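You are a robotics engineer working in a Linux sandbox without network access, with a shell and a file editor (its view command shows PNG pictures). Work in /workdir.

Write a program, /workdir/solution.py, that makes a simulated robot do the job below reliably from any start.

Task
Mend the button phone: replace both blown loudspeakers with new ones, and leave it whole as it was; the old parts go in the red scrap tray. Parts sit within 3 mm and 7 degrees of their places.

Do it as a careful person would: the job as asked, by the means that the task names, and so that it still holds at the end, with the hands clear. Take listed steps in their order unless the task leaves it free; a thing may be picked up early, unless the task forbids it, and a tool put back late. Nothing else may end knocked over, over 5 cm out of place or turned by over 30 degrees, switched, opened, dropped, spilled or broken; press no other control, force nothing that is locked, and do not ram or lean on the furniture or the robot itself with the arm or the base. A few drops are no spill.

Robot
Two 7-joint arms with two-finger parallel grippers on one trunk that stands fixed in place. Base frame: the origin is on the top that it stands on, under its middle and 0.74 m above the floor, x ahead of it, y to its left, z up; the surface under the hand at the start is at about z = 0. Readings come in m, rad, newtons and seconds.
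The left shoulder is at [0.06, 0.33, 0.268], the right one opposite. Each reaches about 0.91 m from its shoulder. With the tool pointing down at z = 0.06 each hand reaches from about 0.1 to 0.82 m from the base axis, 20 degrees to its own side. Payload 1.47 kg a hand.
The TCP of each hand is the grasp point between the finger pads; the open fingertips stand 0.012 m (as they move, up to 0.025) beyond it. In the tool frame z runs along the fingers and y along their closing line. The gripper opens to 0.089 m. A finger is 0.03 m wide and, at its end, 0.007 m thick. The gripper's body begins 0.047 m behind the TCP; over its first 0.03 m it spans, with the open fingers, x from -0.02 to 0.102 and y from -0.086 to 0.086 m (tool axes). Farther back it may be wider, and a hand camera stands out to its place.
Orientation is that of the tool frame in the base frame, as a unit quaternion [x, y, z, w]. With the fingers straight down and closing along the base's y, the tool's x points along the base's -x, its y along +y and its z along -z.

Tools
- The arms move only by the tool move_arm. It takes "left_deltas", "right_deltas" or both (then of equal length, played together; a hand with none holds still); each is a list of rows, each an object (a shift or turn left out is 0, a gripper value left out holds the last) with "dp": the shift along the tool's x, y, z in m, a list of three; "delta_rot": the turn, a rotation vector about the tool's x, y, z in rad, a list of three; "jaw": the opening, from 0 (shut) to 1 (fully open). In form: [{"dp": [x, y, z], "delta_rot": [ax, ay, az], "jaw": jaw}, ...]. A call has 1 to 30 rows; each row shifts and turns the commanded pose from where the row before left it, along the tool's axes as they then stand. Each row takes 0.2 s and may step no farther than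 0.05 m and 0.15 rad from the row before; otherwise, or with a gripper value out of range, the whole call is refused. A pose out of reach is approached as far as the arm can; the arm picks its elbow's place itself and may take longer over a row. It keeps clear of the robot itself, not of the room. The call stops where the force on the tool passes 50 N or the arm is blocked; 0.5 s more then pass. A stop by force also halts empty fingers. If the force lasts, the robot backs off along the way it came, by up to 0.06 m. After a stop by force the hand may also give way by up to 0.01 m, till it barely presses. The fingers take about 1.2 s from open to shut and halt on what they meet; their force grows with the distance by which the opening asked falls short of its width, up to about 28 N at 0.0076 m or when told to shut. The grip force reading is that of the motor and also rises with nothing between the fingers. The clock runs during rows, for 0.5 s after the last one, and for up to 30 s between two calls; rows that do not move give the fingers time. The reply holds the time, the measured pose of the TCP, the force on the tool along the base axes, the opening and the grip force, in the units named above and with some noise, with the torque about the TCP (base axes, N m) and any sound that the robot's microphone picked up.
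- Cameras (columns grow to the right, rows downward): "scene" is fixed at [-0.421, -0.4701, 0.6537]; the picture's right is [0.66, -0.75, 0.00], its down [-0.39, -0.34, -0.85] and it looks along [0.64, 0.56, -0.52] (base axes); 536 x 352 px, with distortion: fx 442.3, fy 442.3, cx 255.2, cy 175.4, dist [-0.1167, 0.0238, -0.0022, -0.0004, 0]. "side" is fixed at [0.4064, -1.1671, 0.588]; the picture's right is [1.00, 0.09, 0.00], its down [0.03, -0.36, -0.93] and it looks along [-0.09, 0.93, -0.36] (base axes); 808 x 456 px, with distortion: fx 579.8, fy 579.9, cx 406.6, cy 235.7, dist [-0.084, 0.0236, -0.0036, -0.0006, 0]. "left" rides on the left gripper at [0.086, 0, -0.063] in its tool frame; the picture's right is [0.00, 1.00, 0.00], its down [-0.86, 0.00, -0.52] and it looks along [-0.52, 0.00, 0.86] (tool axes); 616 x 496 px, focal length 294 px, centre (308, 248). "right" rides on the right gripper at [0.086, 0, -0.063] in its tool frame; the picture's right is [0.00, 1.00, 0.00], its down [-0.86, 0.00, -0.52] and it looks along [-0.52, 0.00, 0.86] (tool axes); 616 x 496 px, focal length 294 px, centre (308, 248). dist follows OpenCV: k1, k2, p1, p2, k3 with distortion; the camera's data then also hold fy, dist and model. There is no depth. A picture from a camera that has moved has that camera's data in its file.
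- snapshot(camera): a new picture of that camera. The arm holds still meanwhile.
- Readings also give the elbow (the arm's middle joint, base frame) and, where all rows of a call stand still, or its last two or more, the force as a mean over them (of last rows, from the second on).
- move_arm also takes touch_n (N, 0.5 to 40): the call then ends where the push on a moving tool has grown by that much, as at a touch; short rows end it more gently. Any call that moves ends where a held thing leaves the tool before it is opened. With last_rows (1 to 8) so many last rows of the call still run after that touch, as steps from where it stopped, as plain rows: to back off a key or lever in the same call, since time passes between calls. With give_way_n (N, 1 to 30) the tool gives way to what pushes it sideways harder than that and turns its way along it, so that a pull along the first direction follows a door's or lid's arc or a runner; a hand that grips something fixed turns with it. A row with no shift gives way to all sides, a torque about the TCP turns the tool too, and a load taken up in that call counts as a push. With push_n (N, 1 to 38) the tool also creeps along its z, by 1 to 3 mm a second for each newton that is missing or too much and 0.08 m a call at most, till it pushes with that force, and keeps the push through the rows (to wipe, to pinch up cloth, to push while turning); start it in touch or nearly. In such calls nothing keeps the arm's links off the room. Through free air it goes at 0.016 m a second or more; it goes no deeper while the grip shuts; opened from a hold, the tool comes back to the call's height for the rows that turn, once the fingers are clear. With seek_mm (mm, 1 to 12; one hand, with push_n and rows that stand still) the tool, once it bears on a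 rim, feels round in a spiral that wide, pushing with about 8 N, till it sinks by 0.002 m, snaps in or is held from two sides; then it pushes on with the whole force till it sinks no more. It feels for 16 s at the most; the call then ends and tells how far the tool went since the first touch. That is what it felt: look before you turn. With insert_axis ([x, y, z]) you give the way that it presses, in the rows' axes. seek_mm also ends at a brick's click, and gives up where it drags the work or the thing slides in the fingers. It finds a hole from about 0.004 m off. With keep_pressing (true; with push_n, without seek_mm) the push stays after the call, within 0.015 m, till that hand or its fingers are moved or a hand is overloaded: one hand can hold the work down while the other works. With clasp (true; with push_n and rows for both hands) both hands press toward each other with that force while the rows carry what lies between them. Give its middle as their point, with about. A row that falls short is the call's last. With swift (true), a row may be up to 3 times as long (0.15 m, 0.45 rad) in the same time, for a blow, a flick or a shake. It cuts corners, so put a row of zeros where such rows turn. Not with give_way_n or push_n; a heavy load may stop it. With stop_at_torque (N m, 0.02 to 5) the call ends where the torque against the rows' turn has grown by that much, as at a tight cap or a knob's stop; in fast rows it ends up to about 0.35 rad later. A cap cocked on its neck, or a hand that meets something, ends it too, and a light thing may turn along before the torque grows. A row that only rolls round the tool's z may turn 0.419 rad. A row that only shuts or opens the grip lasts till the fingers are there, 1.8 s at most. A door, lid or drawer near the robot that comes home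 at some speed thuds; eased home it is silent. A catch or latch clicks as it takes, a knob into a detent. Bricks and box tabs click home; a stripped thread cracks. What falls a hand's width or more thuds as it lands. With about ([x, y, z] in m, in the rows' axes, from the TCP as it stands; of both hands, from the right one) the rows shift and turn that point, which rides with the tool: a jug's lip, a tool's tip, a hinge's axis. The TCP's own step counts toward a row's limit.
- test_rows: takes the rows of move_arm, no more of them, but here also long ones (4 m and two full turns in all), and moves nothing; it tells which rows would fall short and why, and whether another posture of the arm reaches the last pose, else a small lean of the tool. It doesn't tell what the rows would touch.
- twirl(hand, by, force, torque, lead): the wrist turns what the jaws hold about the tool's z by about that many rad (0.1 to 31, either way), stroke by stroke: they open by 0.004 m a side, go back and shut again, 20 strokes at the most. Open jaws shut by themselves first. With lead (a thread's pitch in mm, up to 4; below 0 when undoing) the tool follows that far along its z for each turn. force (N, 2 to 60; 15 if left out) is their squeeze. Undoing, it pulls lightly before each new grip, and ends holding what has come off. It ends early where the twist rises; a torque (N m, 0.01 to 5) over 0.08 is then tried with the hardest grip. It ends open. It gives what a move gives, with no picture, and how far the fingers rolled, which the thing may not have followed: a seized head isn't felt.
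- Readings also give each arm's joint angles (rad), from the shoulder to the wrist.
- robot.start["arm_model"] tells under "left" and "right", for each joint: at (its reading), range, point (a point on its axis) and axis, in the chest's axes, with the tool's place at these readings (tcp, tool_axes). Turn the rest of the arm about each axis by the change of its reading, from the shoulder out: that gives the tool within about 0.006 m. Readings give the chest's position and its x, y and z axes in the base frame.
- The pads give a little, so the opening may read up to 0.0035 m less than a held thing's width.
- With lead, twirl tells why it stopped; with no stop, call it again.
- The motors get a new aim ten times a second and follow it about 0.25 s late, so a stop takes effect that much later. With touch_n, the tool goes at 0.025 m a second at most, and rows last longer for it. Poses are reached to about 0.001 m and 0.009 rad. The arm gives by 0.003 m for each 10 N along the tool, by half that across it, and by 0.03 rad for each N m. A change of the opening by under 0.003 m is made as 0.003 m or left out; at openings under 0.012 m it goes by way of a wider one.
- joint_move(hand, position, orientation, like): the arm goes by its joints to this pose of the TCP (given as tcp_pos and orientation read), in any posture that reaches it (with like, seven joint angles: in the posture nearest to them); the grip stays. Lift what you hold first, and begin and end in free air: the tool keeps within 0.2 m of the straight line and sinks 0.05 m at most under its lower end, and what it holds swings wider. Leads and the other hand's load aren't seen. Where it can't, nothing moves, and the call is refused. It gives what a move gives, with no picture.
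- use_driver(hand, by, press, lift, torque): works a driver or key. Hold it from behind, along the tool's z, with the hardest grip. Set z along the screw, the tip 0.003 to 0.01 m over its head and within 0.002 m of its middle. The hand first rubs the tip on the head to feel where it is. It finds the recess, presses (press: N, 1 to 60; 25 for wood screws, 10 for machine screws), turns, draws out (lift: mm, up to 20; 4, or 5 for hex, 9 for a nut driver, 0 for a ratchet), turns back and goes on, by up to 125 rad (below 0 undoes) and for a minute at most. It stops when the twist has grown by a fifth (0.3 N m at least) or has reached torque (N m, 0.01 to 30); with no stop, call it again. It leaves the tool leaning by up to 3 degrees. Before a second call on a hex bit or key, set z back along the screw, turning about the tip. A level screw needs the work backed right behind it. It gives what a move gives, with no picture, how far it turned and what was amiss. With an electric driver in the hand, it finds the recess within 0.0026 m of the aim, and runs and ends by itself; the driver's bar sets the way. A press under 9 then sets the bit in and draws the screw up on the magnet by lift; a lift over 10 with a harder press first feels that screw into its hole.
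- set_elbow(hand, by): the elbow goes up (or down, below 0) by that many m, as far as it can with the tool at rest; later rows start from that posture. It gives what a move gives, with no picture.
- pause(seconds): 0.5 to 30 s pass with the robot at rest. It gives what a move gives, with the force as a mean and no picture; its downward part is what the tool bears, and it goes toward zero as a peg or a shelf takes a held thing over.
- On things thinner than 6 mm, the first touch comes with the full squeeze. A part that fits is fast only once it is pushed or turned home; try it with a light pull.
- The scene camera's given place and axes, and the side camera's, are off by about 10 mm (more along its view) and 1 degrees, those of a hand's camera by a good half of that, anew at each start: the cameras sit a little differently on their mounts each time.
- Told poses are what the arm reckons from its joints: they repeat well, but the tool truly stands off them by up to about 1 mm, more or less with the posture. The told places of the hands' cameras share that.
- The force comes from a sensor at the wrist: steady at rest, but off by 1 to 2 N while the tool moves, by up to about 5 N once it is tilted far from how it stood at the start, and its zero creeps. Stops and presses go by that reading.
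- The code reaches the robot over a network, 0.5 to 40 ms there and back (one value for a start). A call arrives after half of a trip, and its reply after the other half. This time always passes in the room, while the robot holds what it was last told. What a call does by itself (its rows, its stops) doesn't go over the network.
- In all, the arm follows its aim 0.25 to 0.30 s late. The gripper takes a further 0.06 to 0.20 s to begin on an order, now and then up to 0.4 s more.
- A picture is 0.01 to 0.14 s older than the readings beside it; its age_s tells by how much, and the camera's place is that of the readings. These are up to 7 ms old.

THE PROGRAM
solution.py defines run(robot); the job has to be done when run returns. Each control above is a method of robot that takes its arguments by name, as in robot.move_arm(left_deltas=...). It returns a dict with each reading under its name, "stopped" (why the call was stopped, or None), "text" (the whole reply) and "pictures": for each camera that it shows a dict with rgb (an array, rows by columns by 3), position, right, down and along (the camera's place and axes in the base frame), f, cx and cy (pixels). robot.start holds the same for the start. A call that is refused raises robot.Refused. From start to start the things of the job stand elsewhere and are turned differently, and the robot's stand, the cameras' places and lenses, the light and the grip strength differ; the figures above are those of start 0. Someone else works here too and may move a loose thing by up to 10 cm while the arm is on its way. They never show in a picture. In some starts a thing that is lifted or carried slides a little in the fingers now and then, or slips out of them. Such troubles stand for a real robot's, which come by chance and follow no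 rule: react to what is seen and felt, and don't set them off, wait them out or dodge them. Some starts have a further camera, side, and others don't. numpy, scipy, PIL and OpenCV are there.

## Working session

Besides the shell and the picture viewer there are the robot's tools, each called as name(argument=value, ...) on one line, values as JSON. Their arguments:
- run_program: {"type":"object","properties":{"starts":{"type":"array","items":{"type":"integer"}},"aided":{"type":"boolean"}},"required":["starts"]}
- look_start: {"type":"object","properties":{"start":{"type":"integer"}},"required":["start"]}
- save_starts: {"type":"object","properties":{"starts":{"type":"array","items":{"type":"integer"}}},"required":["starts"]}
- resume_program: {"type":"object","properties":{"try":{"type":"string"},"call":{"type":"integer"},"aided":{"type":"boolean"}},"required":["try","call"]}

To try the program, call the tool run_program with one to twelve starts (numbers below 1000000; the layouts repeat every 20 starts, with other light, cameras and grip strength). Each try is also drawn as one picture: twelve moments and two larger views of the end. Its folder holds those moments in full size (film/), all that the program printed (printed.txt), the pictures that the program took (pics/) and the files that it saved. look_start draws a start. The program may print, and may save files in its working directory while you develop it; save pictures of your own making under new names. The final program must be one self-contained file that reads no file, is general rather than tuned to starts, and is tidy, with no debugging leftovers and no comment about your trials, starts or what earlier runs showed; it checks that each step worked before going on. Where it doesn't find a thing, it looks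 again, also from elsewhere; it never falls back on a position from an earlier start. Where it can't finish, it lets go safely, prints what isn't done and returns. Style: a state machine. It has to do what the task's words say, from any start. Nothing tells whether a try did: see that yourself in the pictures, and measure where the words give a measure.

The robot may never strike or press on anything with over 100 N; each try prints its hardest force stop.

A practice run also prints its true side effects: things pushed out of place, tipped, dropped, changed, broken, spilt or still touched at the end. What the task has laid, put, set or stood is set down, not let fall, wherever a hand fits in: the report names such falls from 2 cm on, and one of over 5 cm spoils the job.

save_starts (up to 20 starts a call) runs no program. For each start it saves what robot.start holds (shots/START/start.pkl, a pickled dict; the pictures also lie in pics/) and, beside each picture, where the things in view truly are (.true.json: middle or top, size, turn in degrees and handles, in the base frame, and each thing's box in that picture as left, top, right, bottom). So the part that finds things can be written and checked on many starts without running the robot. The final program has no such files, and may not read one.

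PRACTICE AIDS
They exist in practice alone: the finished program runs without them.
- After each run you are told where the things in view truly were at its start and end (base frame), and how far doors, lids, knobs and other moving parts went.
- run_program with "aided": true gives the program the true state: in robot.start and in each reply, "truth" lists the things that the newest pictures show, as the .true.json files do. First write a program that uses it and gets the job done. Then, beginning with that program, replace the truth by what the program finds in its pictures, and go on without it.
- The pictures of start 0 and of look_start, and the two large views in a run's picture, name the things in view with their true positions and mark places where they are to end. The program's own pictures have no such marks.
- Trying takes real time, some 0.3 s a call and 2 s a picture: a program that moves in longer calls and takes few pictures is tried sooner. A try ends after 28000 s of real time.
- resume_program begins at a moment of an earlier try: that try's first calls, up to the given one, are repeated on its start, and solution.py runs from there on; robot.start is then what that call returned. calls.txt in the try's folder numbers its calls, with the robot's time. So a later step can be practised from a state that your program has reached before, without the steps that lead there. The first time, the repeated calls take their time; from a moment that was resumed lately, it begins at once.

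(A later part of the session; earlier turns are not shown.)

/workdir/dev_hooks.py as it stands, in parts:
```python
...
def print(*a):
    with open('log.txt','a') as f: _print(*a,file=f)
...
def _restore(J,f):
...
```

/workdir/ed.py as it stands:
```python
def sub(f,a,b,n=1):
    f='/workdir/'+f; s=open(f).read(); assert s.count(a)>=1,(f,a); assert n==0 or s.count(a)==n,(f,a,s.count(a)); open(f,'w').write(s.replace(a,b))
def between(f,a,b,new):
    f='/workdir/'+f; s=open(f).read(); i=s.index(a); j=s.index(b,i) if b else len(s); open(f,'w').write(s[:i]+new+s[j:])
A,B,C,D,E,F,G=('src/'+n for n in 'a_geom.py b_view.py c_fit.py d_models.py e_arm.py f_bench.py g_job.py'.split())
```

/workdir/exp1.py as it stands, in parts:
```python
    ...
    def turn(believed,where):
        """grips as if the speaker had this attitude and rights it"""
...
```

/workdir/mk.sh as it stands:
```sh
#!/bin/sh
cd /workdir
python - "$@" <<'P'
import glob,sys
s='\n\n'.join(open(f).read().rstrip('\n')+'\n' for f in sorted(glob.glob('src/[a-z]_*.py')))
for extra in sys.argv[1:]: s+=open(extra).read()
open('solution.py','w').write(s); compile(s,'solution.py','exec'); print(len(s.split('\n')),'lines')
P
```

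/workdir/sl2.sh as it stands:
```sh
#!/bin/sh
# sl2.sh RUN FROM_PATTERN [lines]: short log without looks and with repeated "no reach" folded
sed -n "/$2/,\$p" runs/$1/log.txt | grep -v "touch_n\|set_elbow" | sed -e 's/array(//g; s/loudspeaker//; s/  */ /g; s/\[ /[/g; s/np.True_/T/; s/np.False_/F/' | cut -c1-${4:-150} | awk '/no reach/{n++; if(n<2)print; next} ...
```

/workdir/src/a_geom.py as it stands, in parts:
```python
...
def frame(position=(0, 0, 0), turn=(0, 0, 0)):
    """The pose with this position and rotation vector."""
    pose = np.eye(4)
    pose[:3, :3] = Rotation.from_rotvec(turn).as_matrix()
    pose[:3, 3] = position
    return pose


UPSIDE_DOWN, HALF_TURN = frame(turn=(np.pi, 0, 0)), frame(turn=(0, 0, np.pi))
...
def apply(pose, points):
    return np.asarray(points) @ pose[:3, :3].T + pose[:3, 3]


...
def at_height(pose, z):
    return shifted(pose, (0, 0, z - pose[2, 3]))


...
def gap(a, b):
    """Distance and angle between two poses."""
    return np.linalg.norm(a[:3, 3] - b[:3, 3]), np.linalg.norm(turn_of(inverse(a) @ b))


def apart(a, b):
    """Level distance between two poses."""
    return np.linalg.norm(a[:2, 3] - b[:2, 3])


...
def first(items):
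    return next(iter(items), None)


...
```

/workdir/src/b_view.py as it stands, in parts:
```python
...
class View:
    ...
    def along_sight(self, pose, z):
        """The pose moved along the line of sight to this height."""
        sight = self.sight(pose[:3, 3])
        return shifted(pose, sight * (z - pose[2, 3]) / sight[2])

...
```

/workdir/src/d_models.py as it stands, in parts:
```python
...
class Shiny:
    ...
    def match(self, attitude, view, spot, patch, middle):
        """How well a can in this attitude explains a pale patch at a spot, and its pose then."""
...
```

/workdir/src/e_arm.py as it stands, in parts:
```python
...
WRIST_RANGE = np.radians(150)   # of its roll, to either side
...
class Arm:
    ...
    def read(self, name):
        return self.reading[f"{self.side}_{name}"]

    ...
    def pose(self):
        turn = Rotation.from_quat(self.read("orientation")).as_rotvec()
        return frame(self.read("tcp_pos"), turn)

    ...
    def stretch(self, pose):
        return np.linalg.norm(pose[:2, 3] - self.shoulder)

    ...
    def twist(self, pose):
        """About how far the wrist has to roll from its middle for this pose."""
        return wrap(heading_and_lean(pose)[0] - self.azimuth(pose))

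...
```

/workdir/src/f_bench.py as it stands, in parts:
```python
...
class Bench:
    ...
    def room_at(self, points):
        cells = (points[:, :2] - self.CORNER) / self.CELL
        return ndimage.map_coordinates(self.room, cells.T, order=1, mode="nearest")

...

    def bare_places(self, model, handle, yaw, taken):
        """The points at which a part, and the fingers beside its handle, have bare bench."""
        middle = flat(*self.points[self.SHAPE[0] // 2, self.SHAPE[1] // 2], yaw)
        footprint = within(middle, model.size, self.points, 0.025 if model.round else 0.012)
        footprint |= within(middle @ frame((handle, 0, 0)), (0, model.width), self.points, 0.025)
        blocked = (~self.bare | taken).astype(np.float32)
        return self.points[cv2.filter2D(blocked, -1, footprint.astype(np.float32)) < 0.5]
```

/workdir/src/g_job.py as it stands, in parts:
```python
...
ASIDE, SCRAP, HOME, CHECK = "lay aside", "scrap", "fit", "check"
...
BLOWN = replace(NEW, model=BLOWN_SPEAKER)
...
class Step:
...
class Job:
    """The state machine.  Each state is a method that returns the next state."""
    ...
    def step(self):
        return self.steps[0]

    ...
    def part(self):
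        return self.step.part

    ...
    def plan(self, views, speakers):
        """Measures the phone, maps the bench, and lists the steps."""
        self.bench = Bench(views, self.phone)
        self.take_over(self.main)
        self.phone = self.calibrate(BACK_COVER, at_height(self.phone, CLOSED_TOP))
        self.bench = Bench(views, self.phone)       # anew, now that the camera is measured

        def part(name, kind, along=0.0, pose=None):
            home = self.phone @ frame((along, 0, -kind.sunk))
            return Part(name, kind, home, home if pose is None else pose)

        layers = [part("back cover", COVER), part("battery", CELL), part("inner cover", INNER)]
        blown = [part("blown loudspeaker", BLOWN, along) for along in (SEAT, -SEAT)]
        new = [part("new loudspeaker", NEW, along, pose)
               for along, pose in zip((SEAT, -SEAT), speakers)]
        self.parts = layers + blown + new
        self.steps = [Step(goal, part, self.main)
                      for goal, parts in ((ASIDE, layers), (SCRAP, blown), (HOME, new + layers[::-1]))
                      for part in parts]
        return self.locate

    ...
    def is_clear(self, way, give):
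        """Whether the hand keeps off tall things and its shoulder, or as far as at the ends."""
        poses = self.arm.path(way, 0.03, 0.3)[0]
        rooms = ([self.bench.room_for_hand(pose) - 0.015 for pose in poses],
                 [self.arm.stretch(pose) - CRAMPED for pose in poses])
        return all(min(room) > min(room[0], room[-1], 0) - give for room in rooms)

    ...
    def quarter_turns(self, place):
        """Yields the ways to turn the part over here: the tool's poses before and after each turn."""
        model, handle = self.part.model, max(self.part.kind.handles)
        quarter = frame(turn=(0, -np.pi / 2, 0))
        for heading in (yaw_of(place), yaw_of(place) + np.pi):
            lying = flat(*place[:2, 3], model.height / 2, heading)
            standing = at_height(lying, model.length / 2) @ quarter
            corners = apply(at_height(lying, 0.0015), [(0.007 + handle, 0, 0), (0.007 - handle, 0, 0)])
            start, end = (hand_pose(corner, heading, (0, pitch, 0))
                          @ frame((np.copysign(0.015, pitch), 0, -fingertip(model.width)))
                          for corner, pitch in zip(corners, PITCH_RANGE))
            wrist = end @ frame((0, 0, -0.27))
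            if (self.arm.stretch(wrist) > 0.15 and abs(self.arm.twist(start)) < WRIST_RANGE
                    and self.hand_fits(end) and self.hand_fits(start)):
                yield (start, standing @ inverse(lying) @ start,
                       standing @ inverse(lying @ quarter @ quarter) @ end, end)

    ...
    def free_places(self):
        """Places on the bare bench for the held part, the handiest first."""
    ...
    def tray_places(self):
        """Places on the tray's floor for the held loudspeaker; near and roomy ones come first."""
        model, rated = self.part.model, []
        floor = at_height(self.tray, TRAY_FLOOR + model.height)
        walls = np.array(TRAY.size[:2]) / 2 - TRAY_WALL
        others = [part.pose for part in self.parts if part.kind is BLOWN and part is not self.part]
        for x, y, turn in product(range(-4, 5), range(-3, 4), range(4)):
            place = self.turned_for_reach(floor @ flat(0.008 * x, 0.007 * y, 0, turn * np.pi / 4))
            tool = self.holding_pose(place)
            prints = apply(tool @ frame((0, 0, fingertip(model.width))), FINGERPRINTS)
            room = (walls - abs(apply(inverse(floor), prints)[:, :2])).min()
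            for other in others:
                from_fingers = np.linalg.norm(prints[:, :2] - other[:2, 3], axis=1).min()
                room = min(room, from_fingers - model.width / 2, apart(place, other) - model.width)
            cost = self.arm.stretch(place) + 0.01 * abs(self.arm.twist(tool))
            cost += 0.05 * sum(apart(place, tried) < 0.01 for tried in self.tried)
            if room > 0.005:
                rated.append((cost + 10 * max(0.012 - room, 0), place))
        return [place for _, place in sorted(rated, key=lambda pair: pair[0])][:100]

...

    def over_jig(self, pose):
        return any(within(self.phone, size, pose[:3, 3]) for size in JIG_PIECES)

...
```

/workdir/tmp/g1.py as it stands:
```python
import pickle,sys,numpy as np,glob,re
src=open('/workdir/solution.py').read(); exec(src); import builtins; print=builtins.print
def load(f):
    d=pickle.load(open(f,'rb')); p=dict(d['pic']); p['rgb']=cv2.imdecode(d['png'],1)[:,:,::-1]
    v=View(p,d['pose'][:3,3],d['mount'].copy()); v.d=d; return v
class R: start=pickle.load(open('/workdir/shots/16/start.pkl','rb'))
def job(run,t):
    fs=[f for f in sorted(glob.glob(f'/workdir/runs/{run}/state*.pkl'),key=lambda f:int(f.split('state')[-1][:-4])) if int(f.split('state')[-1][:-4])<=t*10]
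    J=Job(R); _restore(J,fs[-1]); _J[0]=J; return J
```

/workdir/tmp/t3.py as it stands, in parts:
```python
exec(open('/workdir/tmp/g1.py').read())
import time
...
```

```bash
cd /workdir && cat src/d_models.py; cat dev_hooks.py
```

```text
# ---------------------------------------------------------------- what the things look like

GREEN, GREY, RED, BLACK = (82, 105, 55), (160, 155, 148), (190, 55, 45), (50, 48, 44)
CREAM, PRINT, DIM = (215, 200, 175), (175, 162, 140), (90, 100, 105)


@dataclass
class Mark:
    """A patch of one colour; with a ground colour, its outline is an edge to be fitted."""
    outline: np.ndarray     # closed and anticlockwise
    colour: tuple
    ground: tuple = None


def disc(x, radius, colour, ground=None, z=0.0):
    return Mark(circle(radius, z) + (x, 0, 0), colour, ground)


def box(x, y, length, width, colour, ground=None, z=0.0):
    corners = [np.array([x + i * length / 2, y + j * width / 2, z])
               for i, j in ((1, 1), (-1, 1), (-1, -1), (1, -1), (1, 1))]
    sides = [np.linspace(a, b, int(np.linalg.norm(b - a) / 0.001), endpoint=False)
             for a, b in zip(corners, corners[1:])]
    return Mark(np.vstack(sides + corners[:1]), colour, ground)


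def yaws(step, end=360):
    return [flat(0, 0, 0, yaw) for yaw in np.radians(np.arange(0, end, step))]


class Model:
    """A kind of thing, and how to find it in a view."""
    least_likeness = 0.4

    def __init__(self, size, grain, attitudes):
        self.length, self.width, self.height = self.size = size
        self.round = self.length == self.width
        self.grain, self.attitudes = grain, attitudes

    def middle(self, pose):
        return apply(pose, (0, 0, -self.height / 2))

    def top_view(self, view, centre, axes, half):
        return view.rectified(centre, axes, half)

    def search(self, view, centre, span, attitudes):
        """Rough poses within span of centre, the most alike first."""
        margin = (np.array([self.length, self.width]) / 2 / self.grain).astype(int) + 8
        found = []
        for attitude in attitudes:
            axes = attitude[:3, :2].T * (1, 1, 0) * self.grain
            half = margin + int(span / np.linalg.norm(axes, axis=1).min())
            likeness = self.likeness(self.top_view(view, centre, axes, half))
            peaks = likeness >= np.maximum(cv2.dilate(likeness, np.ones((9, 9))),
                                           self.least_likeness)
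            for cell in np.argwhere(peaks):
                shift = (cell - np.array(likeness.shape) // 2)[::-1] @ axes
                if np.linalg.norm(shift) <= span:
                    found.append((likeness[tuple(cell)], shifted(attitude, centre + shift)))
        return found

    def find(self, view, near, span, heights=None, attitudes=None):
        """The poses at which the view shows such a thing within span of near, the surest first."""
        found = [pair for z in heights or [near[2, 3]]
                 for pair in self.search(view, np.append(near[:2, 3], z), span,
                                         attitudes or self.attitudes)]
        rough = distinct([pose for _, pose in sorted(found, key=lambda pair: -pair[0])], 0.008)
        return list(distinct(self.confirm(view, list(islice(rough, 25))), self.width / 2))


class Marked(Model):
    """A thing that is known by the marks on its top, given in the order of painting."""

    def __init__(self, size, grain, attitudes, sureness, marks):
        super().__init__(size, grain, attitudes)
        self.sureness = sureness
        edged = [mark for mark in marks if mark.ground]
        self.starts = np.vstack([mark.outline[:-1] for mark in edged])
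        self.ends = np.vstack([mark.outline[1:] for mark in edged])
        self.points = (self.starts + self.ends) / 2
        counts = [len(mark.outline) - 1 for mark in edged]
        self.inside = np.repeat([mark.colour for mark in edged], counts, axis=0)
        self.outside = np.repeat([mark.ground for mark in edged], counts, axis=0)

        half = (marks[0].outline[:, :2].max(axis=0) / grain).astype(int)
        canvas = np.full((*(8 * half[::-1] + 4), 3), marks[0].colour, np.float32)
        for mark in marks:
            corners = 4 * (mark.outline[:, :2] / grain + half) + 1.5
            cv2.fillPoly(canvas, [np.round(16 * corners).astype(np.int32)], mark.colour, shift=4)
        canvas = cv2.resize(canvas, tuple(2 * half + 1), interpolation=cv2.INTER_AREA)
        self.pattern = cv2.GaussianBlur(canvas, (0, 0), 0.8)

    def likeness(self, photo):
        return cv2.matchTemplate(cv2.GaussianBlur(photo, (0, 0), 0.6), self.pattern,
                                 cv2.TM_CCOEFF_NORMED)

    def confirm(self, view, guesses, play=LOOSE, shown=1.0):
        """The fitted poses of those guesses that the view bears out, the surest first."""
        rated = sorted((self.rated_fit(view, guess, play) for guess in guesses),
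                       key=lambda pair: -pair[0])
        return [pose for share, pose in rated if share >= shown * self.sureness]

    def rated_fit(self, view, guess, play):
        pose = fit(self, guess, view, play, (8, 4, 2, 2))
        return agreement(self, pose, view), pose


class Labelled(Marked):
    """A thing whose outline fits either way up, so that its last mark, in red, has to show."""

    def __init__(self, size, grain, attitudes, sureness, marks):
        super().__init__(size, grain, attitudes, sureness, marks)
        self.label = (marks[-1].outline + marks[-1].outline.mean(axis=0)) / 2

    def rated_fit(self, view, guess, play):
        share, pose = super().rated_fit(view, guess, play)
        return share * (view.shows(is_red, apply(pose, self.label)).mean() > 0.3), pose


class Ringed(Marked):
    """A small disc with a dark ring around a light middle."""

    def rated_fit(self, view, guess, play):
        pose = fit(self, guess, view, play, (3, 2, 2))
        sight = view.sight(pose[:3, 3])
        # A disc looks the same at two tilts; the smaller one is taken.
        twin = pose @ frame(turn=np.pi * sight @ pose[:3, :3]) @ HALF_TURN
        pose = fit(self, min(pose, twin, key=tilt_of), view, play, (2,))
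        ring, middle = (view.brightness(pose, share * self.width) for share in (0.3, 0.07))
        plain_to_see = sight @ pose[:3, 2] > 0.3 and ring < 0.6 * middle
        return plain_to_see * agreement(self, pose, view), pose


class Plain(Model):
    """A thing that is known by its colour and size."""
    least_likeness = 0.45

    def __init__(self, size, grain, attitudes, has_colour):
        super().__init__(size, grain, attitudes)
        self.has_colour = has_colour

    def likeness(self, photo):
        """How much more of the colour there is inside the outline than around it."""
        own = self.has_colour(*channels(photo)).astype(np.float32)
        seen = np.maximum(own, photo.max(axis=2) > 45)
        inner = (np.array([self.length, self.width]) / 2 / self.grain).astype(int) * 2 + 1
        own_in, seen_in, own_all, seen_all = (
            cv2.boxFilter(mask, -1, tuple(size), normalize=False)
            for size in (inner, inner + 10) for mask in (own, seen))
        inside = own_in / np.maximum(seen_in, 0.5 * inner.prod())
        return inside - (own_all - own_in + 1) / (seen_all - seen_in + 1)

    def confirm(self, view, guesses):
        return guesses


class PlainDisc(Plain):
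    """A small plain disc, which is told from a shadow by its sharp outline."""

    def confirm(self, view, guesses):
        return [self.sharpened(view, pose) for pose in guesses
                if self.outlined(view, pose) and not view.by_the_fingers(pose[:3, 3])]

    def outlined(self, view, pose):
        rays = circle(self.width / 2)[:, None] * np.arange(0.3, 1.75, 0.05)[:, None]
        shades = view.shades(apply(pose, rays))
        steps = np.linalg.norm(shades[:, 4:] - shades[:, :-4], axis=2).max(axis=1)
        return (steps > 0.4).mean() > 0.75

    def sharpened(self, view, pose):
        """The pose near this one at which the outline is sharpest."""
        shifts, waist = rectangle((-0.008, 0.008), (-0.008, 0.008), 0.001), circle(self.width / 2)
        inner, outer = (view.shades(self.middle(pose) + shifts[:, None] + share * waist)
                        for share in (0.85, 1.25))
        steps = np.minimum(np.linalg.norm(outer - inner, axis=2), 0.7)
        return shifted(pose, shifts[steps.mean(axis=1).argmax()])


class Walled(Plain):
    """A plain thing with high walls, which hide ground that is not under it."""

    def top_view(self, view, centre, axes, half):
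        top, foot = (view.rectified(centre - z * UP, axes, half) for z in (0, self.height))
        return np.where(self.has_colour(*channels(top))[..., None], foot, top)


class Shiny:
    """A metal can on its edge or its face.  It is pale where it does not mirror the bench."""
    GRAIN, LEVEL = 0.001, 0.015     # of the plane on which pale patches are compared

    def __init__(self, radius, height):
        self.radius, self.height = radius, height
        wall = np.vstack([circle(radius, -depth)[1:]
                          for depth in np.arange(self.GRAIN / 2, height, self.GRAIN)])
        back = np.vstack([circle(ring, -height)[1:]
                          for ring in np.arange(self.GRAIN / 2, radius, self.GRAIN)])
        self.points = np.vstack([wall, back])
        self.normals = np.vstack([wall * (1, 1, 0) / radius, 0 * back - UP])
        on_edge = frame((height / 2, 0, radius), (0, np.pi / 2, 0))
        self.attitudes = [UPSIDE_DOWN] + [yaw @ on_edge for yaw in yaws(10, 180)]

    def find(self, view, near, span):
        """The poses at which the view shows such a can on the bench within span of near."""
        centre, half = np.append(near[:2, 3], self.LEVEL), np.full(2, int(span / self.GRAIN))
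        photo = view.rectified(centre, np.eye(3)[:2] * self.GRAIN, half)
        patches = ndimage.label(is_metal(*channels(photo)))[0].T
        areas, found = np.bincount(patches.ravel()), []
        for label in np.flatnonzero((areas > 90) & (areas < 500)):
            patch = patches == label
            middle = np.argwhere(patch).mean(axis=0)
            spot = centre + np.append(middle - half, 0) * self.GRAIN
            overlap, pose = max((self.match(attitude, view, spot, patch, middle)
                                 for attitude in self.attitudes), key=lambda pair: pair[0])
            if overlap > 0.68 and amid_bench(view, pose):
                found += self.with_face(view, pose)
        return found

    def match(self, attitude, view, spot, patch, middle):
        """How well a can in this attitude explains a pale patch at a spot, and its pose then."""
        sight = view.sight(spot)
        points, normals = apply(attitude, self.points), self.normals @ attitude[:3, :3].T
        facing = normals @ sight
        pale = (facing > 0) & (2 * facing * normals[:, 2] > sight[2] - 0.1)
        areas, points = facing[pale] / sight[2], points[pale]
        seen_at = points + np.outer(self.LEVEL - points[:, 2], sight / sight[2])
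        seen_middle = np.average(seen_at, axis=0, weights=areas)
        cells = middle + (seen_at - seen_middle)[:, :2] / self.GRAIN
        common = areas @ ndimage.map_coordinates(patch, cells.T, order=0)
        return common / (areas.sum() + patch.sum() - common), shifted(attitude, spot - seen_middle)

    def with_face(self, view, pose):
        """The pose with the dark face where the view has it; none if that face is on top."""
        turned = pose @ frame((0, 0, -self.height)) @ UPSIDE_DOWN
        far, near = sorted((pose, turned), key=lambda end: end[:3, 2] @ view.sight(pose[:3, 3]))
        ring = view.brightness(near, 0.6 * self.radius)
        if pose[2, 2] < -0.5:
            return [pose] if ring > 0.75 * view.brightness(near, 0.002) else []
        return [near if ring < 0.4 * view.brightness(levelled(near), 0.03) else far]


def amid_bench(view, pose):
    """Whether the view shows bench around a loudspeaker."""
    return view.shows(is_bench, pose[:3, 3] + circle(0.024)).mean() > 0.5


SEAT = 0.049    # of a loudspeaker, from the middle of the phone
LEANING = [yaw @ frame(turn=(tilt, 0, 0)) for tilt in (0.65, 1.0) for yaw in yaws(30, 180)]

BACK_COVER = Marked((0.142, 0.058, 0.015), 0.002, yaws(6), 0.7, [
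    box(0, 0, 0.138, 0.054, GREEN),
    *(disc(x, 0.01385, BLACK, GREEN, z=0.00015) for x in (-SEAT, SEAT)),
    *(box(x, 0, 0.0029, 0.0399, BLACK, GREEN) for x in np.linspace(-0.027, 0.001, 5)),
    box(0.024, 0, 0.01435, 0.0264, RED, GREEN, z=0.0002),
    disc(0.024, 0.0037, BLACK, RED, z=0.0003)])
INNER_COVER = Marked((0.134, 0.051, 0.0135), 0.002, yaws(6), 0.7, [
    box(0, 0, 0.130, 0.048, GREY),
    *(disc(x, 0.0108, BLACK, GREY) for x in (-SEAT, SEAT)),
    *(box(SEAT, y, 0.0258, 0.0078, RED, GREY) for y in (-0.019, 0.019))])
BATTERY = Labelled((0.065, 0.043, 0.011), 0.002, yaws(10), 0.55, [
    box(0, 0, 0.07, 0.048, DIM),
    box(0, 0, 0.06405, 0.04277, CREAM, DIM),
    box(-0.005, 0.005, 0.042, 0.014, PRINT),
    box(0.02655, 0, 0.00855, 0.0405, RED, CREAM, z=0.00015)])
BATTERY_BACK = Marked(BATTERY.size, 0.002, yaws(10, 180), 0.9, [
    box(0, 0, 0.075, 0.053, DIM), box(0, 0, 0.06405, 0.04277, CREAM, DIM)])
NEW_SPEAKER = Ringed((0.022, 0.022, 0.010), 0.0013, [np.eye(4), *LEANING], 0.92, [
    disc(0, 0.011, GREY), disc(0, 0.00934, BLACK, GREY), disc(0, 0.0039, GREY, BLACK)])
TUMBLED_SPEAKER = Shiny(0.011, 0.010)
BLOWN_SPEAKER = PlainDisc((0.022, 0.022, 0.010), 0.0015, [np.eye(4)], is_brown)
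TRAY = Walled((0.13, 0.10, 0.025), 0.003, yaws(7.5, 180), is_red)

# ---- development only
import pickle as _pk, time as _time
np.set_printoptions(suppress=True,linewidth=200,precision=1)
_n=[0]; _J=[None]; _T=[None]
_print=print
def print(*a):
    with open('log.txt','a') as f: _print(*a,file=f)
def _sh(p): return np.r_[p[:3,3]*1e3,np.degrees(turn_of(flat(0,0,0,-yaw_of(p))@p)[:2]),np.degrees(yaw_of(p))]
def _look(self):
    r=self.robot.snapshot(camera=self.side); picture=r["pictures"][self.side]
    _n[0]+=1; J=_J[0]
    ok,buf=cv2.imencode('.png',np.asarray(picture['rgb'])[:,:,::-1])
    d={'pic':{k:v for k,v in picture.items() if k!='rgb'},'png':buf,'pose':self.pose,'mount':self.mount.copy(),'opening':self.opening,'side':self.side,'truth':r.get('truth'),
       'in_hand':J.in_hand,'part':J.steps[0].part.name if J.steps else None,'ppose':J.steps[0].part.pose if J.steps else None,'phone':J.phone}
    _pk.dump(d,open('v%03d.pkl'%_n[0],'wb'))
    tr=[(t['centre'],t['yaw'],t['tilt']) for t in r.get('truth') or [] if J.steps and J.part.name in t['name'] and 'centre' in t]
    print(f'      look v{_n[0]:03d}',tr or '')
    return View(picture,self.pose[:3,3],self.mount)
Arm.look=_look
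_send=Arm.send
def _s(self,rows,**o):
    r=_send(self,rows,**o); t=self.reading['text']
    ex=[l[:160] for l in t.split('\n') if l.startswith('heard') or 'reach' in l]
    if r or ex or o: print('      ',self.reading['t'],o or '',(r or '').replace('the force on the tool changed by as much as was asked; the commanded pose now lies on the row\'s line, as far along as the tool got','touch').replace('stopped in ','')[:200],ex or '',self.pose[:3,3]*1e3,self.read('contact_force'),self.opening)
    return r
Arm.send=_s
_reach=Arm.reaches
def _r(self,*t):
    ok=_reach(self,*t)
    if not ok: print('      no reach',self.side,t[-1][:3,3]*1e3,round(np.degrees(heading_and_lean(t[-1])[0])),round(lean_of(t[-1]),2))
    return ok
Arm.reaches=_r
_mv=Arm.move
def _m(self,*t,**k):
    try: return _mv(self,*t,**k)
    finally: _pos(self,'move')
def _pos(self,what):
    with open('posture.txt','a') as f: _print(f"{self.reading['t']:.1f}",self.side[0],what,np.round(self.pose[:3,3]*1e3).astype(int),'az',round(np.degrees(self.azimuth(self.pose))),'j',np.round(np.degrees(self.read('joint angles'))).astype(int),'elbow',np.round(np.array(self.read('elbow'))*1e3).astype(int),file=f)
Arm.move=_m
_tv=Arm.travel
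def _t(self,*t,**k):
    if len(t)>3: print('      detour',[p[:3,3]*1e3 for p in t])
    return _tv(self,*t,**k)
Arm.travel=_t
_re=Arm.raise_elbow
def _t(self):
    rb=self.robot; arm=self
    class R:
        def __getattr__(s,n): return getattr(rb,n)
        def set_elbow(s,**kw):
            arm.reading=rb.set_elbow(**kw); _pos(arm,'elbow'); print('      set_elbow',arm.reading['t'],arm.reading['stopped'],_sh(inverse(arm.aim)@arm.pose)); return arm.reading
    self.robot=R()
    try: return _re(self)
    finally: self.robot=rb
Arm.raise_elbow=_t
def _wrap(name,after=None):
    f=getattr(Job,name)
    def g(self,*a,**k):
        _J[0]=self
        if after is None: print(f"{(self.arm or self.arms[0]).reading['t']:.0f}s {name}",self.part.name if self.steps else '',self.arm.side if self.arm else '')
        r=f(self,*a,**k)
        if after: print('   ',name,after(self,r,*a))
        return r
    setattr(Job,name,g)
for _k in 'survey plan locate change_hands grip lay_aside turn_over scrap insert press inspect recover give_up withdraw seek'.split(): _wrap(_k)
_wrap('calibrate',lambda s,r,*a:(_sh(r),_sh(inverse(CAMERA_MOUNT)@s.arm.mount)))
_wrap('recognise',lambda s,r,*a:None if r is None else (_sh(r),'home' if s.part.at_home else '',_sh(inverse(s.part.home)@r) if s.part.at_home else ''))
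_wrap('look_at_grip',lambda s,r,*a:_sh(UPSIDE_DOWN@s.in_hand))
_wrap('find_tray',lambda s,r,*a:_sh(s.tray))
_wrap('lies_at_home',lambda s,r,*a:(r,_sh(inverse(s.part.home)@s.part.pose)))
_wrap('set_down',lambda s,r,*a:_sh(a[0]))
_cg=Job.check_grip
def _c(self):
    if self.arm.reading['stopped'] and self.step.goal==HOME: print('       off home',_sh(inverse(self.part.home)@self.arm.pose@self.in_hand))
    _cg(self)
Job.check_grip=_c
_ns=Job.next_step
def _next(self):
    r=_ns(self); n=[0]
    st={k:v for k,v in self.__dict__.items() if k not in('robot','arms','main','arm','parts','steps','bench','view')}
    st['arms']=[{k:v for k,v in a.__dict__.items() if k not in('robot','reading')} for a in self.arms]
    ix=lambda a:self.arms.index(a)
    st['main'],st['arm']=ix(self.main),ix(self.arm)
    st['parts']=[dict(p.__dict__,kind=[k for k in 'COVER INNER CELL NEW BLOWN'.split() if globals()[k] is p.kind][0]) for p in self.parts]
    st['steps']=[(s.goal,self.parts.index(s.part),ix(s.arm)) for s in self.steps]
    st['bench']={k:v for k,v in self.bench.__dict__.items() if k not in ('views','points')}
    _pk.dump(st,open('state%04d.pkl'%(10*self.arm.reading['t']),'wb'))
    return r
Job.next_step=_next
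def _restore(J,f):
    st=_pk.load(open(f,'rb'))
    for a,d in zip(J.arms,st.pop('arms')): a.__dict__.update(d)
    J.main,J.arm=J.arms[st.pop('main')],J.arms[st.pop('arm')]
    J.parts=[Part(**dict(p,kind=globals()[p['kind']])) for p in st.pop('parts')]
    J.steps=[Step(g,J.parts[p],J.arms[a]) for g,p,a in st.pop('steps')]
    J.bench=Bench.__new__(Bench); J.bench.__dict__.update(st.pop('bench'))
    J.bench.points=np.dstack([np.dstack(np.indices(Bench.SHAPE))*Bench.CELL+Bench.CORNER,np.zeros(Bench.SHAPE)])
    J.__dict__.update(st); J.survey=J.locate
RESUME=None
def run(robot):
    J=Job(robot); t0=_time.time()
    if RESUME: _restore(J,RESUME)
    try: J.run()
    finally:
        L=open('log.txt').read().split('\n')
        _print(f"real {_time.time()-t0:.0f}s; done {sum(l.startswith('done') for l in L)};",[l[:90] for l in L if l.startswith(('trouble','NOT'))][:12])
_wrap('feel_depth',lambda s,r,*a:_sh(UPSIDE_DOWN@s.in_hand))
```

```bash
cd /workdir && cp -r src old/src_038 && python - <<'P'
from ed import *
sub(F,'''    def bare_places(self''','''    def room_for_forearm(self, shoulder, wrist):
        points = np.linspace(shoulder, wrist[:2, 3], 20)
        return self.room_at(points[np.linalg.norm(points - shoulder, axis=1) > 0.2]).min(initial=1)

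    def bare_places(self''')
sub(G,'''            if (self.arm.stretch(wrist) > 0.15 and abs(self.arm.twist(start)) < WRIST_RANGE
''','''            if (self.arm.stretch(wrist) > 0.15 and abs(self.arm.twist(start)) < WRIST_RANGE
                    and self.bench.room_for_forearm(self.arm.shoulder, wrist) > 0.1
''')
P
./mk.sh dev_hooks.py; cat > tmp/h1.py <<'P'
exec(open('/workdir/tmp/g1.py').read())
import os; os.chdir('/tmp')
for run in sys.argv[1:]:
    f=sorted(glob.glob(f'/workdir/runs/{run}/state*.pkl'),key=lambda f:int(f.split('state')[-1][:-4]))[0]
    J=Job(R); _restore(J,f); _J[0]=J
    J.part.face_down=True
    J.in_hand=UPSIDE_DOWN@frame((0,0,-0.018))
    out=[]
    for arm in J.arms:
        J.arm=arm; J.step.arm=arm
        pl=J.free_places()
        out.append((arm.side,len(pl),[tuple(np.round(p[:2,3],2)) for p in pl[:3]]))
    print(run,J.part.name,J.main.side,str(out).replace('np.float64',''))
P
python tmp/h1.py 038_start0 038_start16 038_start3 038_start10 036_start78; ls runs | grep "^03[2-6]" | tr '\n' ' '
```

```text
1891 lines
038_start0 battery left [('left', 16, [((0.42), (0.29)), ((0.38), (0.39)), ((0.43), (0.36))]), ('right', 5, [((0.4), (-0.12)), ((0.4), (-0.16)), ((0.44), (-0.16))])]
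038_start16 battery left [('left', 2, [((0.43), (-0.16)), ((0.38), (-0.23))]), ('right', 8, [((0.44), (-0.14)), ((0.42), (-0.03)), ((0.42), (-0.07))])]
038_start3 battery right [('left', 0, []), ('right', 11, [((0.46), (-0.52)), ((0.44), (-0.57)), ((0.4), (-0.6))])]
038_start10 battery left [('left', 16, [((0.42), (0.39)), ((0.23), (0.48)), ((0.46), (0.41))]), ('right', 0, [])]
036_start78 battery left [('left', 16, [((0.33), (0.38)), ((0.3), (0.43)), ((0.35), (0.42))]), ('right', 7, [((0.37), (-0.09)), ((0.36), (-0.13)), ((0.4), (-0.12))])]
032_start56 033_start56 034_start56 035_start103 035_start116 035_start56 035_start73 035_start76 035_start96 036_start116 036_start123 036_start136 036_start156 036_start76 036_start78 
```

```bash
cd /workdir && awk 'length>100{print FILENAME":"FNR": "$0}' src/*.py; python -m pyflakes --version 2>&1 | head -1; ./mk.sh >/dev/null; python - <<'P'
import ast,re,collections
s=open('/workdir/solution.py').read()
t=ast.parse(s)
names=set()
for n in ast.walk(t):
    if isinstance(n,(ast.FunctionDef,ast.ClassDef)): names.add(n.name)
    if isinstance(n,ast.Name) and isinstance(n.ctx,ast.Store): names.add(n.id)
    if isinstance(n,ast.Attribute) and isinstance(n.ctx,ast.Store): names.add(n.attr)
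    if isinstance(n,ast.alias): names.add(n.asname or n.name)
loads=collections.Counter()
for n in ast.walk(t):
    if isinstance(n,ast.Name) and isinstance(n.ctx,ast.Load): loads[n.id]+=1
    if isinstance(n,ast.Attribute) and isinstance(n.ctx,ast.Load): loads[n.attr]+=1
print([n for n in names if not loads[n]])
# unused locals / args
for f in ast.walk(t):
    if isinstance(f,ast.FunctionDef):
        st={n.id for n in ast.walk(f) if isinstance(n,ast.Name) and isinstance(n.ctx,ast.Store)}|{a.arg for a in f.args.args}
        ld={n.id for n in ast.walk(f) if isinstance(n,ast.Name) and isinstance(n.ctx,ast.Load)}
        u=st-ld-{'_','self'}
        if u: print(f.name,u)
P
```

```text
src/a_geom.py:118:     """Points on a level circle about the origin, about a millimetre apart; the last is the first."""
src/b_view.py:105:         """Whether a point lies in those corners of the picture into which the open fingers reach."""
src/c_fit.py:55:     """The small poses, within their play, that make the pixel errors least; outliers count little."""
src/g_job.py:93:         self.tried = []                 # places at which the hand has set something down, or tried to
src/g_job.py:157:                       for goal, parts in ((ASIDE, layers), (SCRAP, blown), (HOME, new + layers[::-1]))
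src/g_job.py:416:         way = first(way for give in (0.005, 0.015, 0.03) for way in ways if self.is_clear(way, give))
src/g_job.py:446:         """The tool's pose moved up or down till the held part and the fingers end at this height."""
src/g_job.py:542:             if all(gap(pose, other)[1] > 0.6 or abs(pose[2, 0] - other[2, 0]) > 0.1 for other in kept):
src/g_job.py:555:         """Yields the ways to turn the part over here: the tool's poses before and after each turn."""
src/g_job.py:561:             corners = apply(at_height(lying, 0.0015), [(0.007 + handle, 0, 0), (0.007 - handle, 0, 0)])
src/g_job.py:612:             places = (place for place in islice(places, 0, None, 15) if any(self.quarter_turns(place)))
src/g_job.py:696:         twins = [other.pose for other in self.parts if other.kind is part.kind and other is not part]
src/g_job.py:819:     """How to pitch the tool so that a held loudspeaker tips toward its back; and the tilt then left."""
python3.13: No module named pyflakes
['_']
confirm {'view'}
```

```bash
cd /workdir && python - <<'P'
from ed import *
sub(A,'"""Points on a level circle about the origin, about a millimetre apart; the last is the first."""','"""Points a millimetre apart on a level circle about the origin; the last is the first."""')
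sub(B,'"""Whether a point lies in those corners of the picture into which the open fingers reach."""','"""Whether a point lies in those corners of the picture that the open fingers fill."""')
sub(C,'"""The small poses, within their play, that make the pixel errors least; outliers count little."""','"""The small poses, within their play, that make the pixel errors least, outliers aside."""')
sub(G,'# places at which the hand has set something down, or tried to','# places at which something was set down, or was to be')
sub(G,'''        self.steps = [Step(goal, part, self.main)
                      for goal, parts in ((ASIDE, layers), (SCRAP, blown), (HOME, new + layers[::-1]))
                      for part in parts]
''','''        stages = (ASIDE, layers), (SCRAP, blown), (HOME, new + layers[::-1])
        self.steps = [Step(goal, part, self.main) for goal, parts in stages for part in parts]
''')
sub(G,'''        way = first(way for give in (0.005, 0.015, 0.03) for way in ways if self.is_clear(way, give))
''','''        way = first(way for give in (0.005, 0.015, 0.03)
                    for way in ways if self.is_clear(way, give))
''')
sub(G,'"""The tool\'s pose moved up or down till the held part and the fingers end at this height."""','"""The tool\'s pose moved up or down till the part and the fingers end at this height."""')
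sub(G,'''            if all(gap(pose, other)[1] > 0.6 or abs(pose[2, 0] - other[2, 0]) > 0.1 for other in kept):
''','''            if all(gap(pose, other)[1] > 0.6 or abs(pose[2, 0] - other[2, 0]) > 0.1
                   for other in kept):
''')
sub(G,'"""Yields the ways to turn the part over here: the tool\'s poses before and after each turn."""','"""Yields the ways to turn the part over here, as tool poses before and after each turn."""')
sub(G,'''            corners = apply(at_height(lying, 0.0015), [(0.007 + handle, 0, 0), (0.007 - handle, 0, 0)])
''','''            corners = apply(at_height(lying, 0.0015), [(0.007 + x, 0, 0) for x in (end, -end)])
'''.replace('(end, -end)','(reach, -reach)'))
sub(G,'model, handle = self.part.model, max(self.part.kind.handles)','model, reach = self.part.model, max(self.part.kind.handles)')
sub(G,'''            places = (place for place in islice(places, 0, None, 15) if any(self.quarter_turns(place)))
''','''            places = islice(places, 0, None, 15)
            places = (place for place in places if any(self.quarter_turns(place)))
''')
sub(G,'''        twins = [other.pose for other in self.parts if other.kind is part.kind and other is not part]
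        found = [pose for pose in found if self.bench.room_at(pose[None, :3, 3]) > 0
                 and all(apart(view.along_sight(pose, twin[2, 3]), twin) > 0.015 for twin in twins)]
''','''        twins = self.twins(part)
        found = [pose for pose in found if self.bench.room_at(pose[None, :3, 3]) > 0
                 and all(apart(view.along_sight(pose, twin[2, 3]), twin) > 0.015 for twin in twins)]
''')
sub(G,'''    def over_jig(self, pose):''','''    def twins(self, part):
        """The poses of the other parts of its kind."""
        return [other.pose for other in self.parts if other.kind is part.kind and other is not part]

    def over_jig(self, pose):''')
sub(G,'''        others = [part.pose for part in self.parts if part.kind is BLOWN and part is not self.part]
''','')
sub(G,'            for other in others:\n','            for other in self.twins(self.part):\n')
sub(G,'"""How to pitch the tool so that a held loudspeaker tips toward its back; and the tilt then left."""','"""The tool\'s pitch that tips a held loudspeaker toward its back, and the tilt then left."""')
P
awk 'length>100{print FILENAME":"FNR": "$0}' src/*.py; ./mk.sh dev_hooks.py
```

```text
1896 lines
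```

run_program(starts=[60,61,62,64,65,66], aided=true)

```text
start 60: the program ran to its end; ended at 333 s after 253 calls; force stops 0; side effects: none; picture: runs/039_start60/film.png
truly, at the start (base frame, m): new loudspeaker middle [0.077, -0.058, 0.005], turned 178.0 degrees; new loudspeaker middle [0.397, 0.078, 0.005], turned 174.0 degrees; button phone body middle [0.275, 0.16, 0.024], turned -90.0 degrees; green back cover middle [0.275, 0.16, 0.038], turned -90.0 degrees; red scrap tray top [0.275, -0.225, 0.004], turned -90.0 degrees; button phone leaflet middle [0.638, 0.102, 0.133], turned -96.0 degrees; spares board middle [0.275, -0.06, 0.004], turned -90.0 degrees; red scrap tray middle [0.275, -0.225, 0.013], turned -90.0 degrees
truly, at the end (base frame, m): new loudspeaker middle [0.275, 0.111, 0.033], turned -163.0 degrees; new loudspeaker middle [0.275, 0.209, 0.033], turned 168.0 degrees; button phone body middle [0.275, 0.16, 0.024], turned -90.0 degrees; green back cover middle [0.275, 0.16, 0.038], turned -91.0 degrees; blown loudspeaker middle [0.266, -0.23, 0.009], turned -90.0 degrees; blown loudspeaker middle [0.269, -0.194, 0.009], turned -90.0 degrees; red scrap tray top [0.275, -0.225, 0.004], turned -90.0 degrees; spares board middle [0.275, -0.06, 0.004], turned -90.0 degrees; button phone leaflet middle [0.638, 0.102, 0.133], turned -96.0 degrees; mug middle [0.69, -0.46, 0.048], turned 50.0 degrees
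real 841s; done 10; ['trouble: the fingers missed the new loudspeaker']

start 61: the program ran to its end; ended at 318 s after 257 calls; force stops 0; side effects: none; picture: runs/039_start61/film.png
truly, at the start (base frame, m): new loudspeaker middle [0.368, 0.085, 0.005], turned 137.0 degrees; new loudspeaker middle [0.327, -0.031, 0.013], turned 176.0 degrees; button phone body middle [0.275, 0.16, 0.024], turned -90.0 degrees; green back cover middle [0.275, 0.16, 0.038], turned -90.0 degrees; red scrap tray top [0.275, -0.225, 0.004], turned -90.0 degrees; button phone leaflet middle [0.525, 0.102, 0.133], turned -94.0 degrees; spares board middle [0.273, -0.059, 0.004], turned -105.0 degrees; red scrap tray middle [0.275, -0.225, 0.013], turned -90.0 degrees
truly, at the end (base frame, m): new loudspeaker middle [0.274, 0.209, 0.033], turned -137.0 degrees; new loudspeaker middle [0.275, 0.111, 0.033], turned -85.0 degrees; button phone body middle [0.275, 0.16, 0.024], turned -90.0 degrees; green back cover middle [0.275, 0.16, 0.038], turned -90.0 degrees; button phone leaflet middle [0.525, 0.102, 0.133], turned -94.0 degrees; spares board middle [0.273, -0.059, 0.004], turned -105.0 degrees; mug middle [0.69, -0.46, 0.048], turned 50.0 degrees
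real 856s; done 10; []

start 62: the program ran to its end; ended at 360 s after 277 calls; force stops 0; side effects: none; picture: runs/039_start62/film.png
truly, at the start (base frame, m): new loudspeaker middle [0.177, 0.205, 0.005], turned -161.0 degrees; new loudspeaker middle [0.337, 0.189, 0.005], turned -98.0 degrees; button phone body middle [0.275, 0.16, 0.024], turned -90.0 degrees; green back cover middle [0.275, 0.16, 0.038], turned -90.0 degrees; red scrap tray top [0.275, -0.225, 0.004], turned -90.0 degrees; button phone leaflet middle [0.507, 0.29, 0.133], turned -86.0 degrees; spares board middle [0.275, -0.06, 0.004], turned -90.0 degrees; red scrap tray middle [0.275, -0.225, 0.013], turned -90.0 degrees
truly, at the end (base frame, m): new loudspeaker middle [0.275, 0.111, 0.033], turned -40.0 degrees; new loudspeaker middle [0.275, 0.209, 0.033], turned -56.0 degrees; button phone body middle [0.275, 0.16, 0.024], turned -90.0 degrees; green back cover middle [0.275, 0.16, 0.038], turned -90.0 degrees; red scrap tray top [0.275, -0.225, 0.004], turned -90.0 degrees; button phone leaflet middle [0.507, 0.29, 0.133], turned -86.0 degrees; spares board middle [0.275, -0.06, 0.004], turned -90.0 degrees
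real 949s; done 11; ['trouble: the new loudspeaker sits badly between the fingers', 'trouble: the fingers missed the new loudspeaker']

start 64: the program ran to its end; ended at 302 s after 247 calls; force stops 0; side effects: none; picture: runs/039_start64/film.png
truly, at the start (base frame, m): new loudspeaker middle [0.44, -0.016, 0.005], turned -156.0 degrees; new loudspeaker middle [0.207, -0.018, 0.013], turned -41.0 degrees; button phone body middle [0.275, 0.16, 0.024], turned -90.0 degrees; green back cover middle [0.275, 0.16, 0.038], turned -90.0 degrees; red scrap tray top [0.275, -0.225, 0.004], turned -90.0 degrees; button phone leaflet middle [0.547, 0.257, 0.133], turned -88.0 degrees; red scrap tray middle [0.275, -0.225, 0.013], turned -90.0 degrees; spares board middle [0.2, -0.068, 0.004], turned -82.0 degrees
truly, at the end (base frame, m): new loudspeaker middle [0.274, 0.209, 0.033], turned -168.0 degrees; button phone body middle [0.275, 0.16, 0.024], turned -90.0 degrees; green back cover middle [0.275, 0.16, 0.038], turned -90.0 degrees; blown loudspeaker middle [0.265, -0.231, 0.009], turned -91.0 degrees; blown loudspeaker middle [0.266, -0.193, 0.009], turned -91.0 degrees; red scrap tray top [0.275, -0.225, 0.004], turned -90.0 degrees; button phone leaflet middle [0.547, 0.257, 0.133], turned -88.0 degrees; spares board middle [0.2, -0.068, 0.004], turned -82.0 degrees
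real 781s; done 10; []

start 65: the program ran to its end; ended at 329 s after 266 calls; force stops 0; side effects: none; picture: runs/039_start65/film.png
truly, at the start (base frame, m): new loudspeaker middle [0.403, 0.01, 0.011], turned -7.0 degrees; new loudspeaker middle [0.294, -0.106, 0.013], turned -173.0 degrees; button phone body middle [0.275, 0.16, 0.024], turned -90.0 degrees; green back cover middle [0.275, 0.16, 0.038], turned -90.0 degrees; red scrap tray top [0.275, -0.225, 0.004], turned -90.0 degrees; spares board middle [0.348, -0.052, 0.004], turned -105.0 degrees; button phone leaflet middle [0.644, 0.233, 0.133], turned -91.0 degrees; red scrap tray middle [0.275, -0.225, 0.013], turned -90.0 degrees
truly, at the end (base frame, m): new loudspeaker middle [0.276, 0.209, 0.033], turned 169.0 degrees; new loudspeaker middle [0.275, 0.111, 0.033], turned -117.0 degrees; button phone body middle [0.275, 0.16, 0.024], turned -90.0 degrees; green back cover middle [0.275, 0.16, 0.038], turned -90.0 degrees; red scrap tray top [0.275, -0.225, 0.004], turned -90.0 degrees; spares board middle [0.348, -0.052, 0.004], turned -105.0 degrees; button phone leaflet middle [0.644, 0.233, 0.133], turned -91.0 degrees
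real 874s; done 11; ['trouble: the new loudspeaker sits badly between the fingers']

start 66: the program ran to its end; ended at 314 s after 253 calls; force stops 0; side effects: none; picture: runs/039_start66/film.png
truly, at the start (base frame, m): new loudspeaker middle [0.226, 0.001, 0.009], turned 69.0 degrees; new loudspeaker middle [0.39, 0.193, 0.005], turned -27.0 degrees; button phone body middle [0.275, 0.16, 0.024], turned -90.0 degrees; green back cover middle [0.275, 0.16, 0.038], turned -90.0 degrees; red scrap tray top [0.275, -0.225, 0.004], turned -90.0 degrees; button phone leaflet middle [0.563, 0.054, 0.133], turned -97.0 degrees; red scrap tray middle [0.275, -0.225, 0.013], turned -90.0 degrees; spares board middle [0.161, -0.053, 0.004], turned -117.0 degrees
truly, at the end (base frame, m): new loudspeaker middle [0.275, 0.209, 0.033], turned -77.0 degrees; new loudspeaker middle [0.275, 0.111, 0.033], turned -22.0 degrees; button phone body middle [0.275, 0.16, 0.024], turned -90.0 degrees; green back cover middle [0.275, 0.16, 0.038], turned -90.0 degrees; blown loudspeaker middle [0.267, -0.231, 0.009], turned -91.0 degrees; blown loudspeaker middle [0.27, -0.194, 0.009], turned -91.0 degrees; red scrap tray top [0.275, -0.225, 0.004], turned -90.0 degrees; button phone leaflet middle [0.563, 0.054, 0.133], turned -97.0 degrees; spares board middle [0.161, -0.053, 0.004], turned -117.0 degrees
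real 838s; done 11; ['trouble: the new loudspeaker sits badly between the fingers']
```

```bash
cd /workdir && cat > tmp/v1.py <<'P'
import sys,re,glob
for d in sorted(glob.glob(f'runs/{sys.argv[1]}_*')):
    L=open(d+'/log.txt').read().split('\n'); out=[]
    for i,l in enumerate(L):
        if l.startswith('done: fit'):
            look=[x for x in L[:i] if 'look v' in x][-1]
            j=max(k for k in range(i) if re.match(r'\d+s (insert)',L[k]))
            snap=any('snap' in x for x in L[j:i])
            out.append(l[14:19]+(' SNAP' if snap else '')+(look[look.index('['):].replace(' ','') if '[' in look and 'loud' not in l else ''))
    print(d[5:],' | '.join(out))
P
python tmp/v1.py 039; ./sl2.sh 039_start60 "grip new" 26 170; grep -A14 "insert back cover" runs/039_start60/log.txt | cut -c1-200
```

```text
039_start60 new l | new l | inner SNAP[([0.275,0.16,0.035],-90.0,0)] | batte[([0.275,0.16,0.036],-90.0,0)] | back  SNAP[([0.275,0.16,0.038],-91.0,0)]
039_start61 new l | new l | inner SNAP[([0.275,0.16,0.035],-90.0,0)] | batte[([0.275,0.161,0.036],-90.0,0)] | back  SNAP[([0.275,0.16,0.038],-90.0,0)]
039_start62 new l | new l | inner SNAP[([0.275,0.16,0.035],-90.0,0)] | batte[([0.275,0.16,0.036],-90.0,0)] | back  SNAP[([0.275,0.16,0.038],-90.0,0)]
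039_start64 new l | new l | inner SNAP[([0.275,0.16,0.035],-90.0,0)] | batte[([0.275,0.161,0.036],-90.0,0)] | back  SNAP[([0.275,0.16,0.038],-90.0,0)]
039_start65 new l | new l | inner SNAP[([0.275,0.16,0.035],-90.0,0)] | batte[([0.275,0.16,0.036],-90.0,0)] | back  SNAP[([0.275,0.16,0.038],-90.0,0)]
039_start66 new l | new l | inner SNAP[([0.275,0.16,0.035],-90.0,0)] | batte[([0.275,0.16,0.036],-90.0,0)] | back  SNAP[([0.275,0.16,0.038],-90.0,0)]
163s grip new left
trouble: the fingers missed the new 
169s recover new left
170s locate new left
 look v024 [([-0.002, -0.096, 0.005], -179.0, 0), ([0.397, 0.078, 0.005], 174.0, 0)]
 recognise None
172s seek new left
 look v025 [([-0.002, -0.096, 0.005], -179.0, 0), ([0.397, 0.078, 0.005], 174.0, 0)]
 recognise ([-5.8, -96.6, 2.7, -1.6, -0.5, 77.9]), '', '')
 no reach left [-5.6 -96.6 22.4] -85 0.0
 look v026 [([-0.002, -0.096, 0.005], -179.0, 0), ([0.397, 0.078, 0.005], 174.0, 0)]
 recognise ([-2.5, -97. , 10. , 3.2, -1.7, 11.4]), '', '')
199s grip new left
208s insert new left
 detour [[-2.4, -96.7, 78.9]), [-2.4, -96.7, 360. ]), [274.9, 110.9, 360. ]), [274.9, 110.9, 78.9])]
 look v027 [([0.274, 0.112, 0.053], -163.0, 0), ([0.397, 0.078, 0.005], 174.0, 0)]
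 look_at_grip [-0.3 -0.1 -21. 0.1 -0.2 0. ]
 off home [0.3 3.5 3.9 -0. -0.1 0.4]
 feel_depth [-1.2 -0.1 -21.8 0.1 -0.2 0. ]
 off home [-0.2 -0.1 0.4 -0.1 -0.2 -0.1]
225s inspect new left
 look v028 [([0.275, 0.111, 0.033], -163.0, 0), ([0.397, 0.078, 0.005], 174.0, 0)]
 lies_at_home (T, [-0.1, -0.2, 0. , 0.1, -0.2, -0. ]))
done: fit the new 
227s locate new left
 look v029 [([0.275, 0.111, 0.033], -163.0, 0), ([0.397, 0.078, 0.005], 174.0, 0)]
312s insert back cover left
      look v040 [([0.275, 0.16, 0.056], -90.0, 0)]
    look_at_grip [ -0.2  -0.1 -10.5   0.1   0.2  -0.3]
       318.1 {'touch_n': 3.0} row 14 (left hand): touch  [275.4 159.4  55.9] [0.1, 0.5, 0.3] 0.0581
       off home [ 0.3  0.   1.4  0.1  0.  -0.1]
321s press back cover left
      look v041 [([0.275, 0.16, 0.039], -90.0, 0)]
    lies_at_home (np.True_, array([-0. ,  0.4,  1.5,  0.1, -0. , -0.2]))
       329.2 {'touch_n': 24} row 23 (left hand): touch ['heard: snap'] [278.  159.1  70.4] [0.4, 0.1, 5.2] 0.0135
330s inspect back cover left
      look v042 [([0.275, 0.16, 0.038], -91.0, 0)]
    lies_at_home (np.True_, array([-0.2, -0. ,  0.4,  0.2, -0.1, -0.5]))
done: fit the back cover
332s withdraw  left
```

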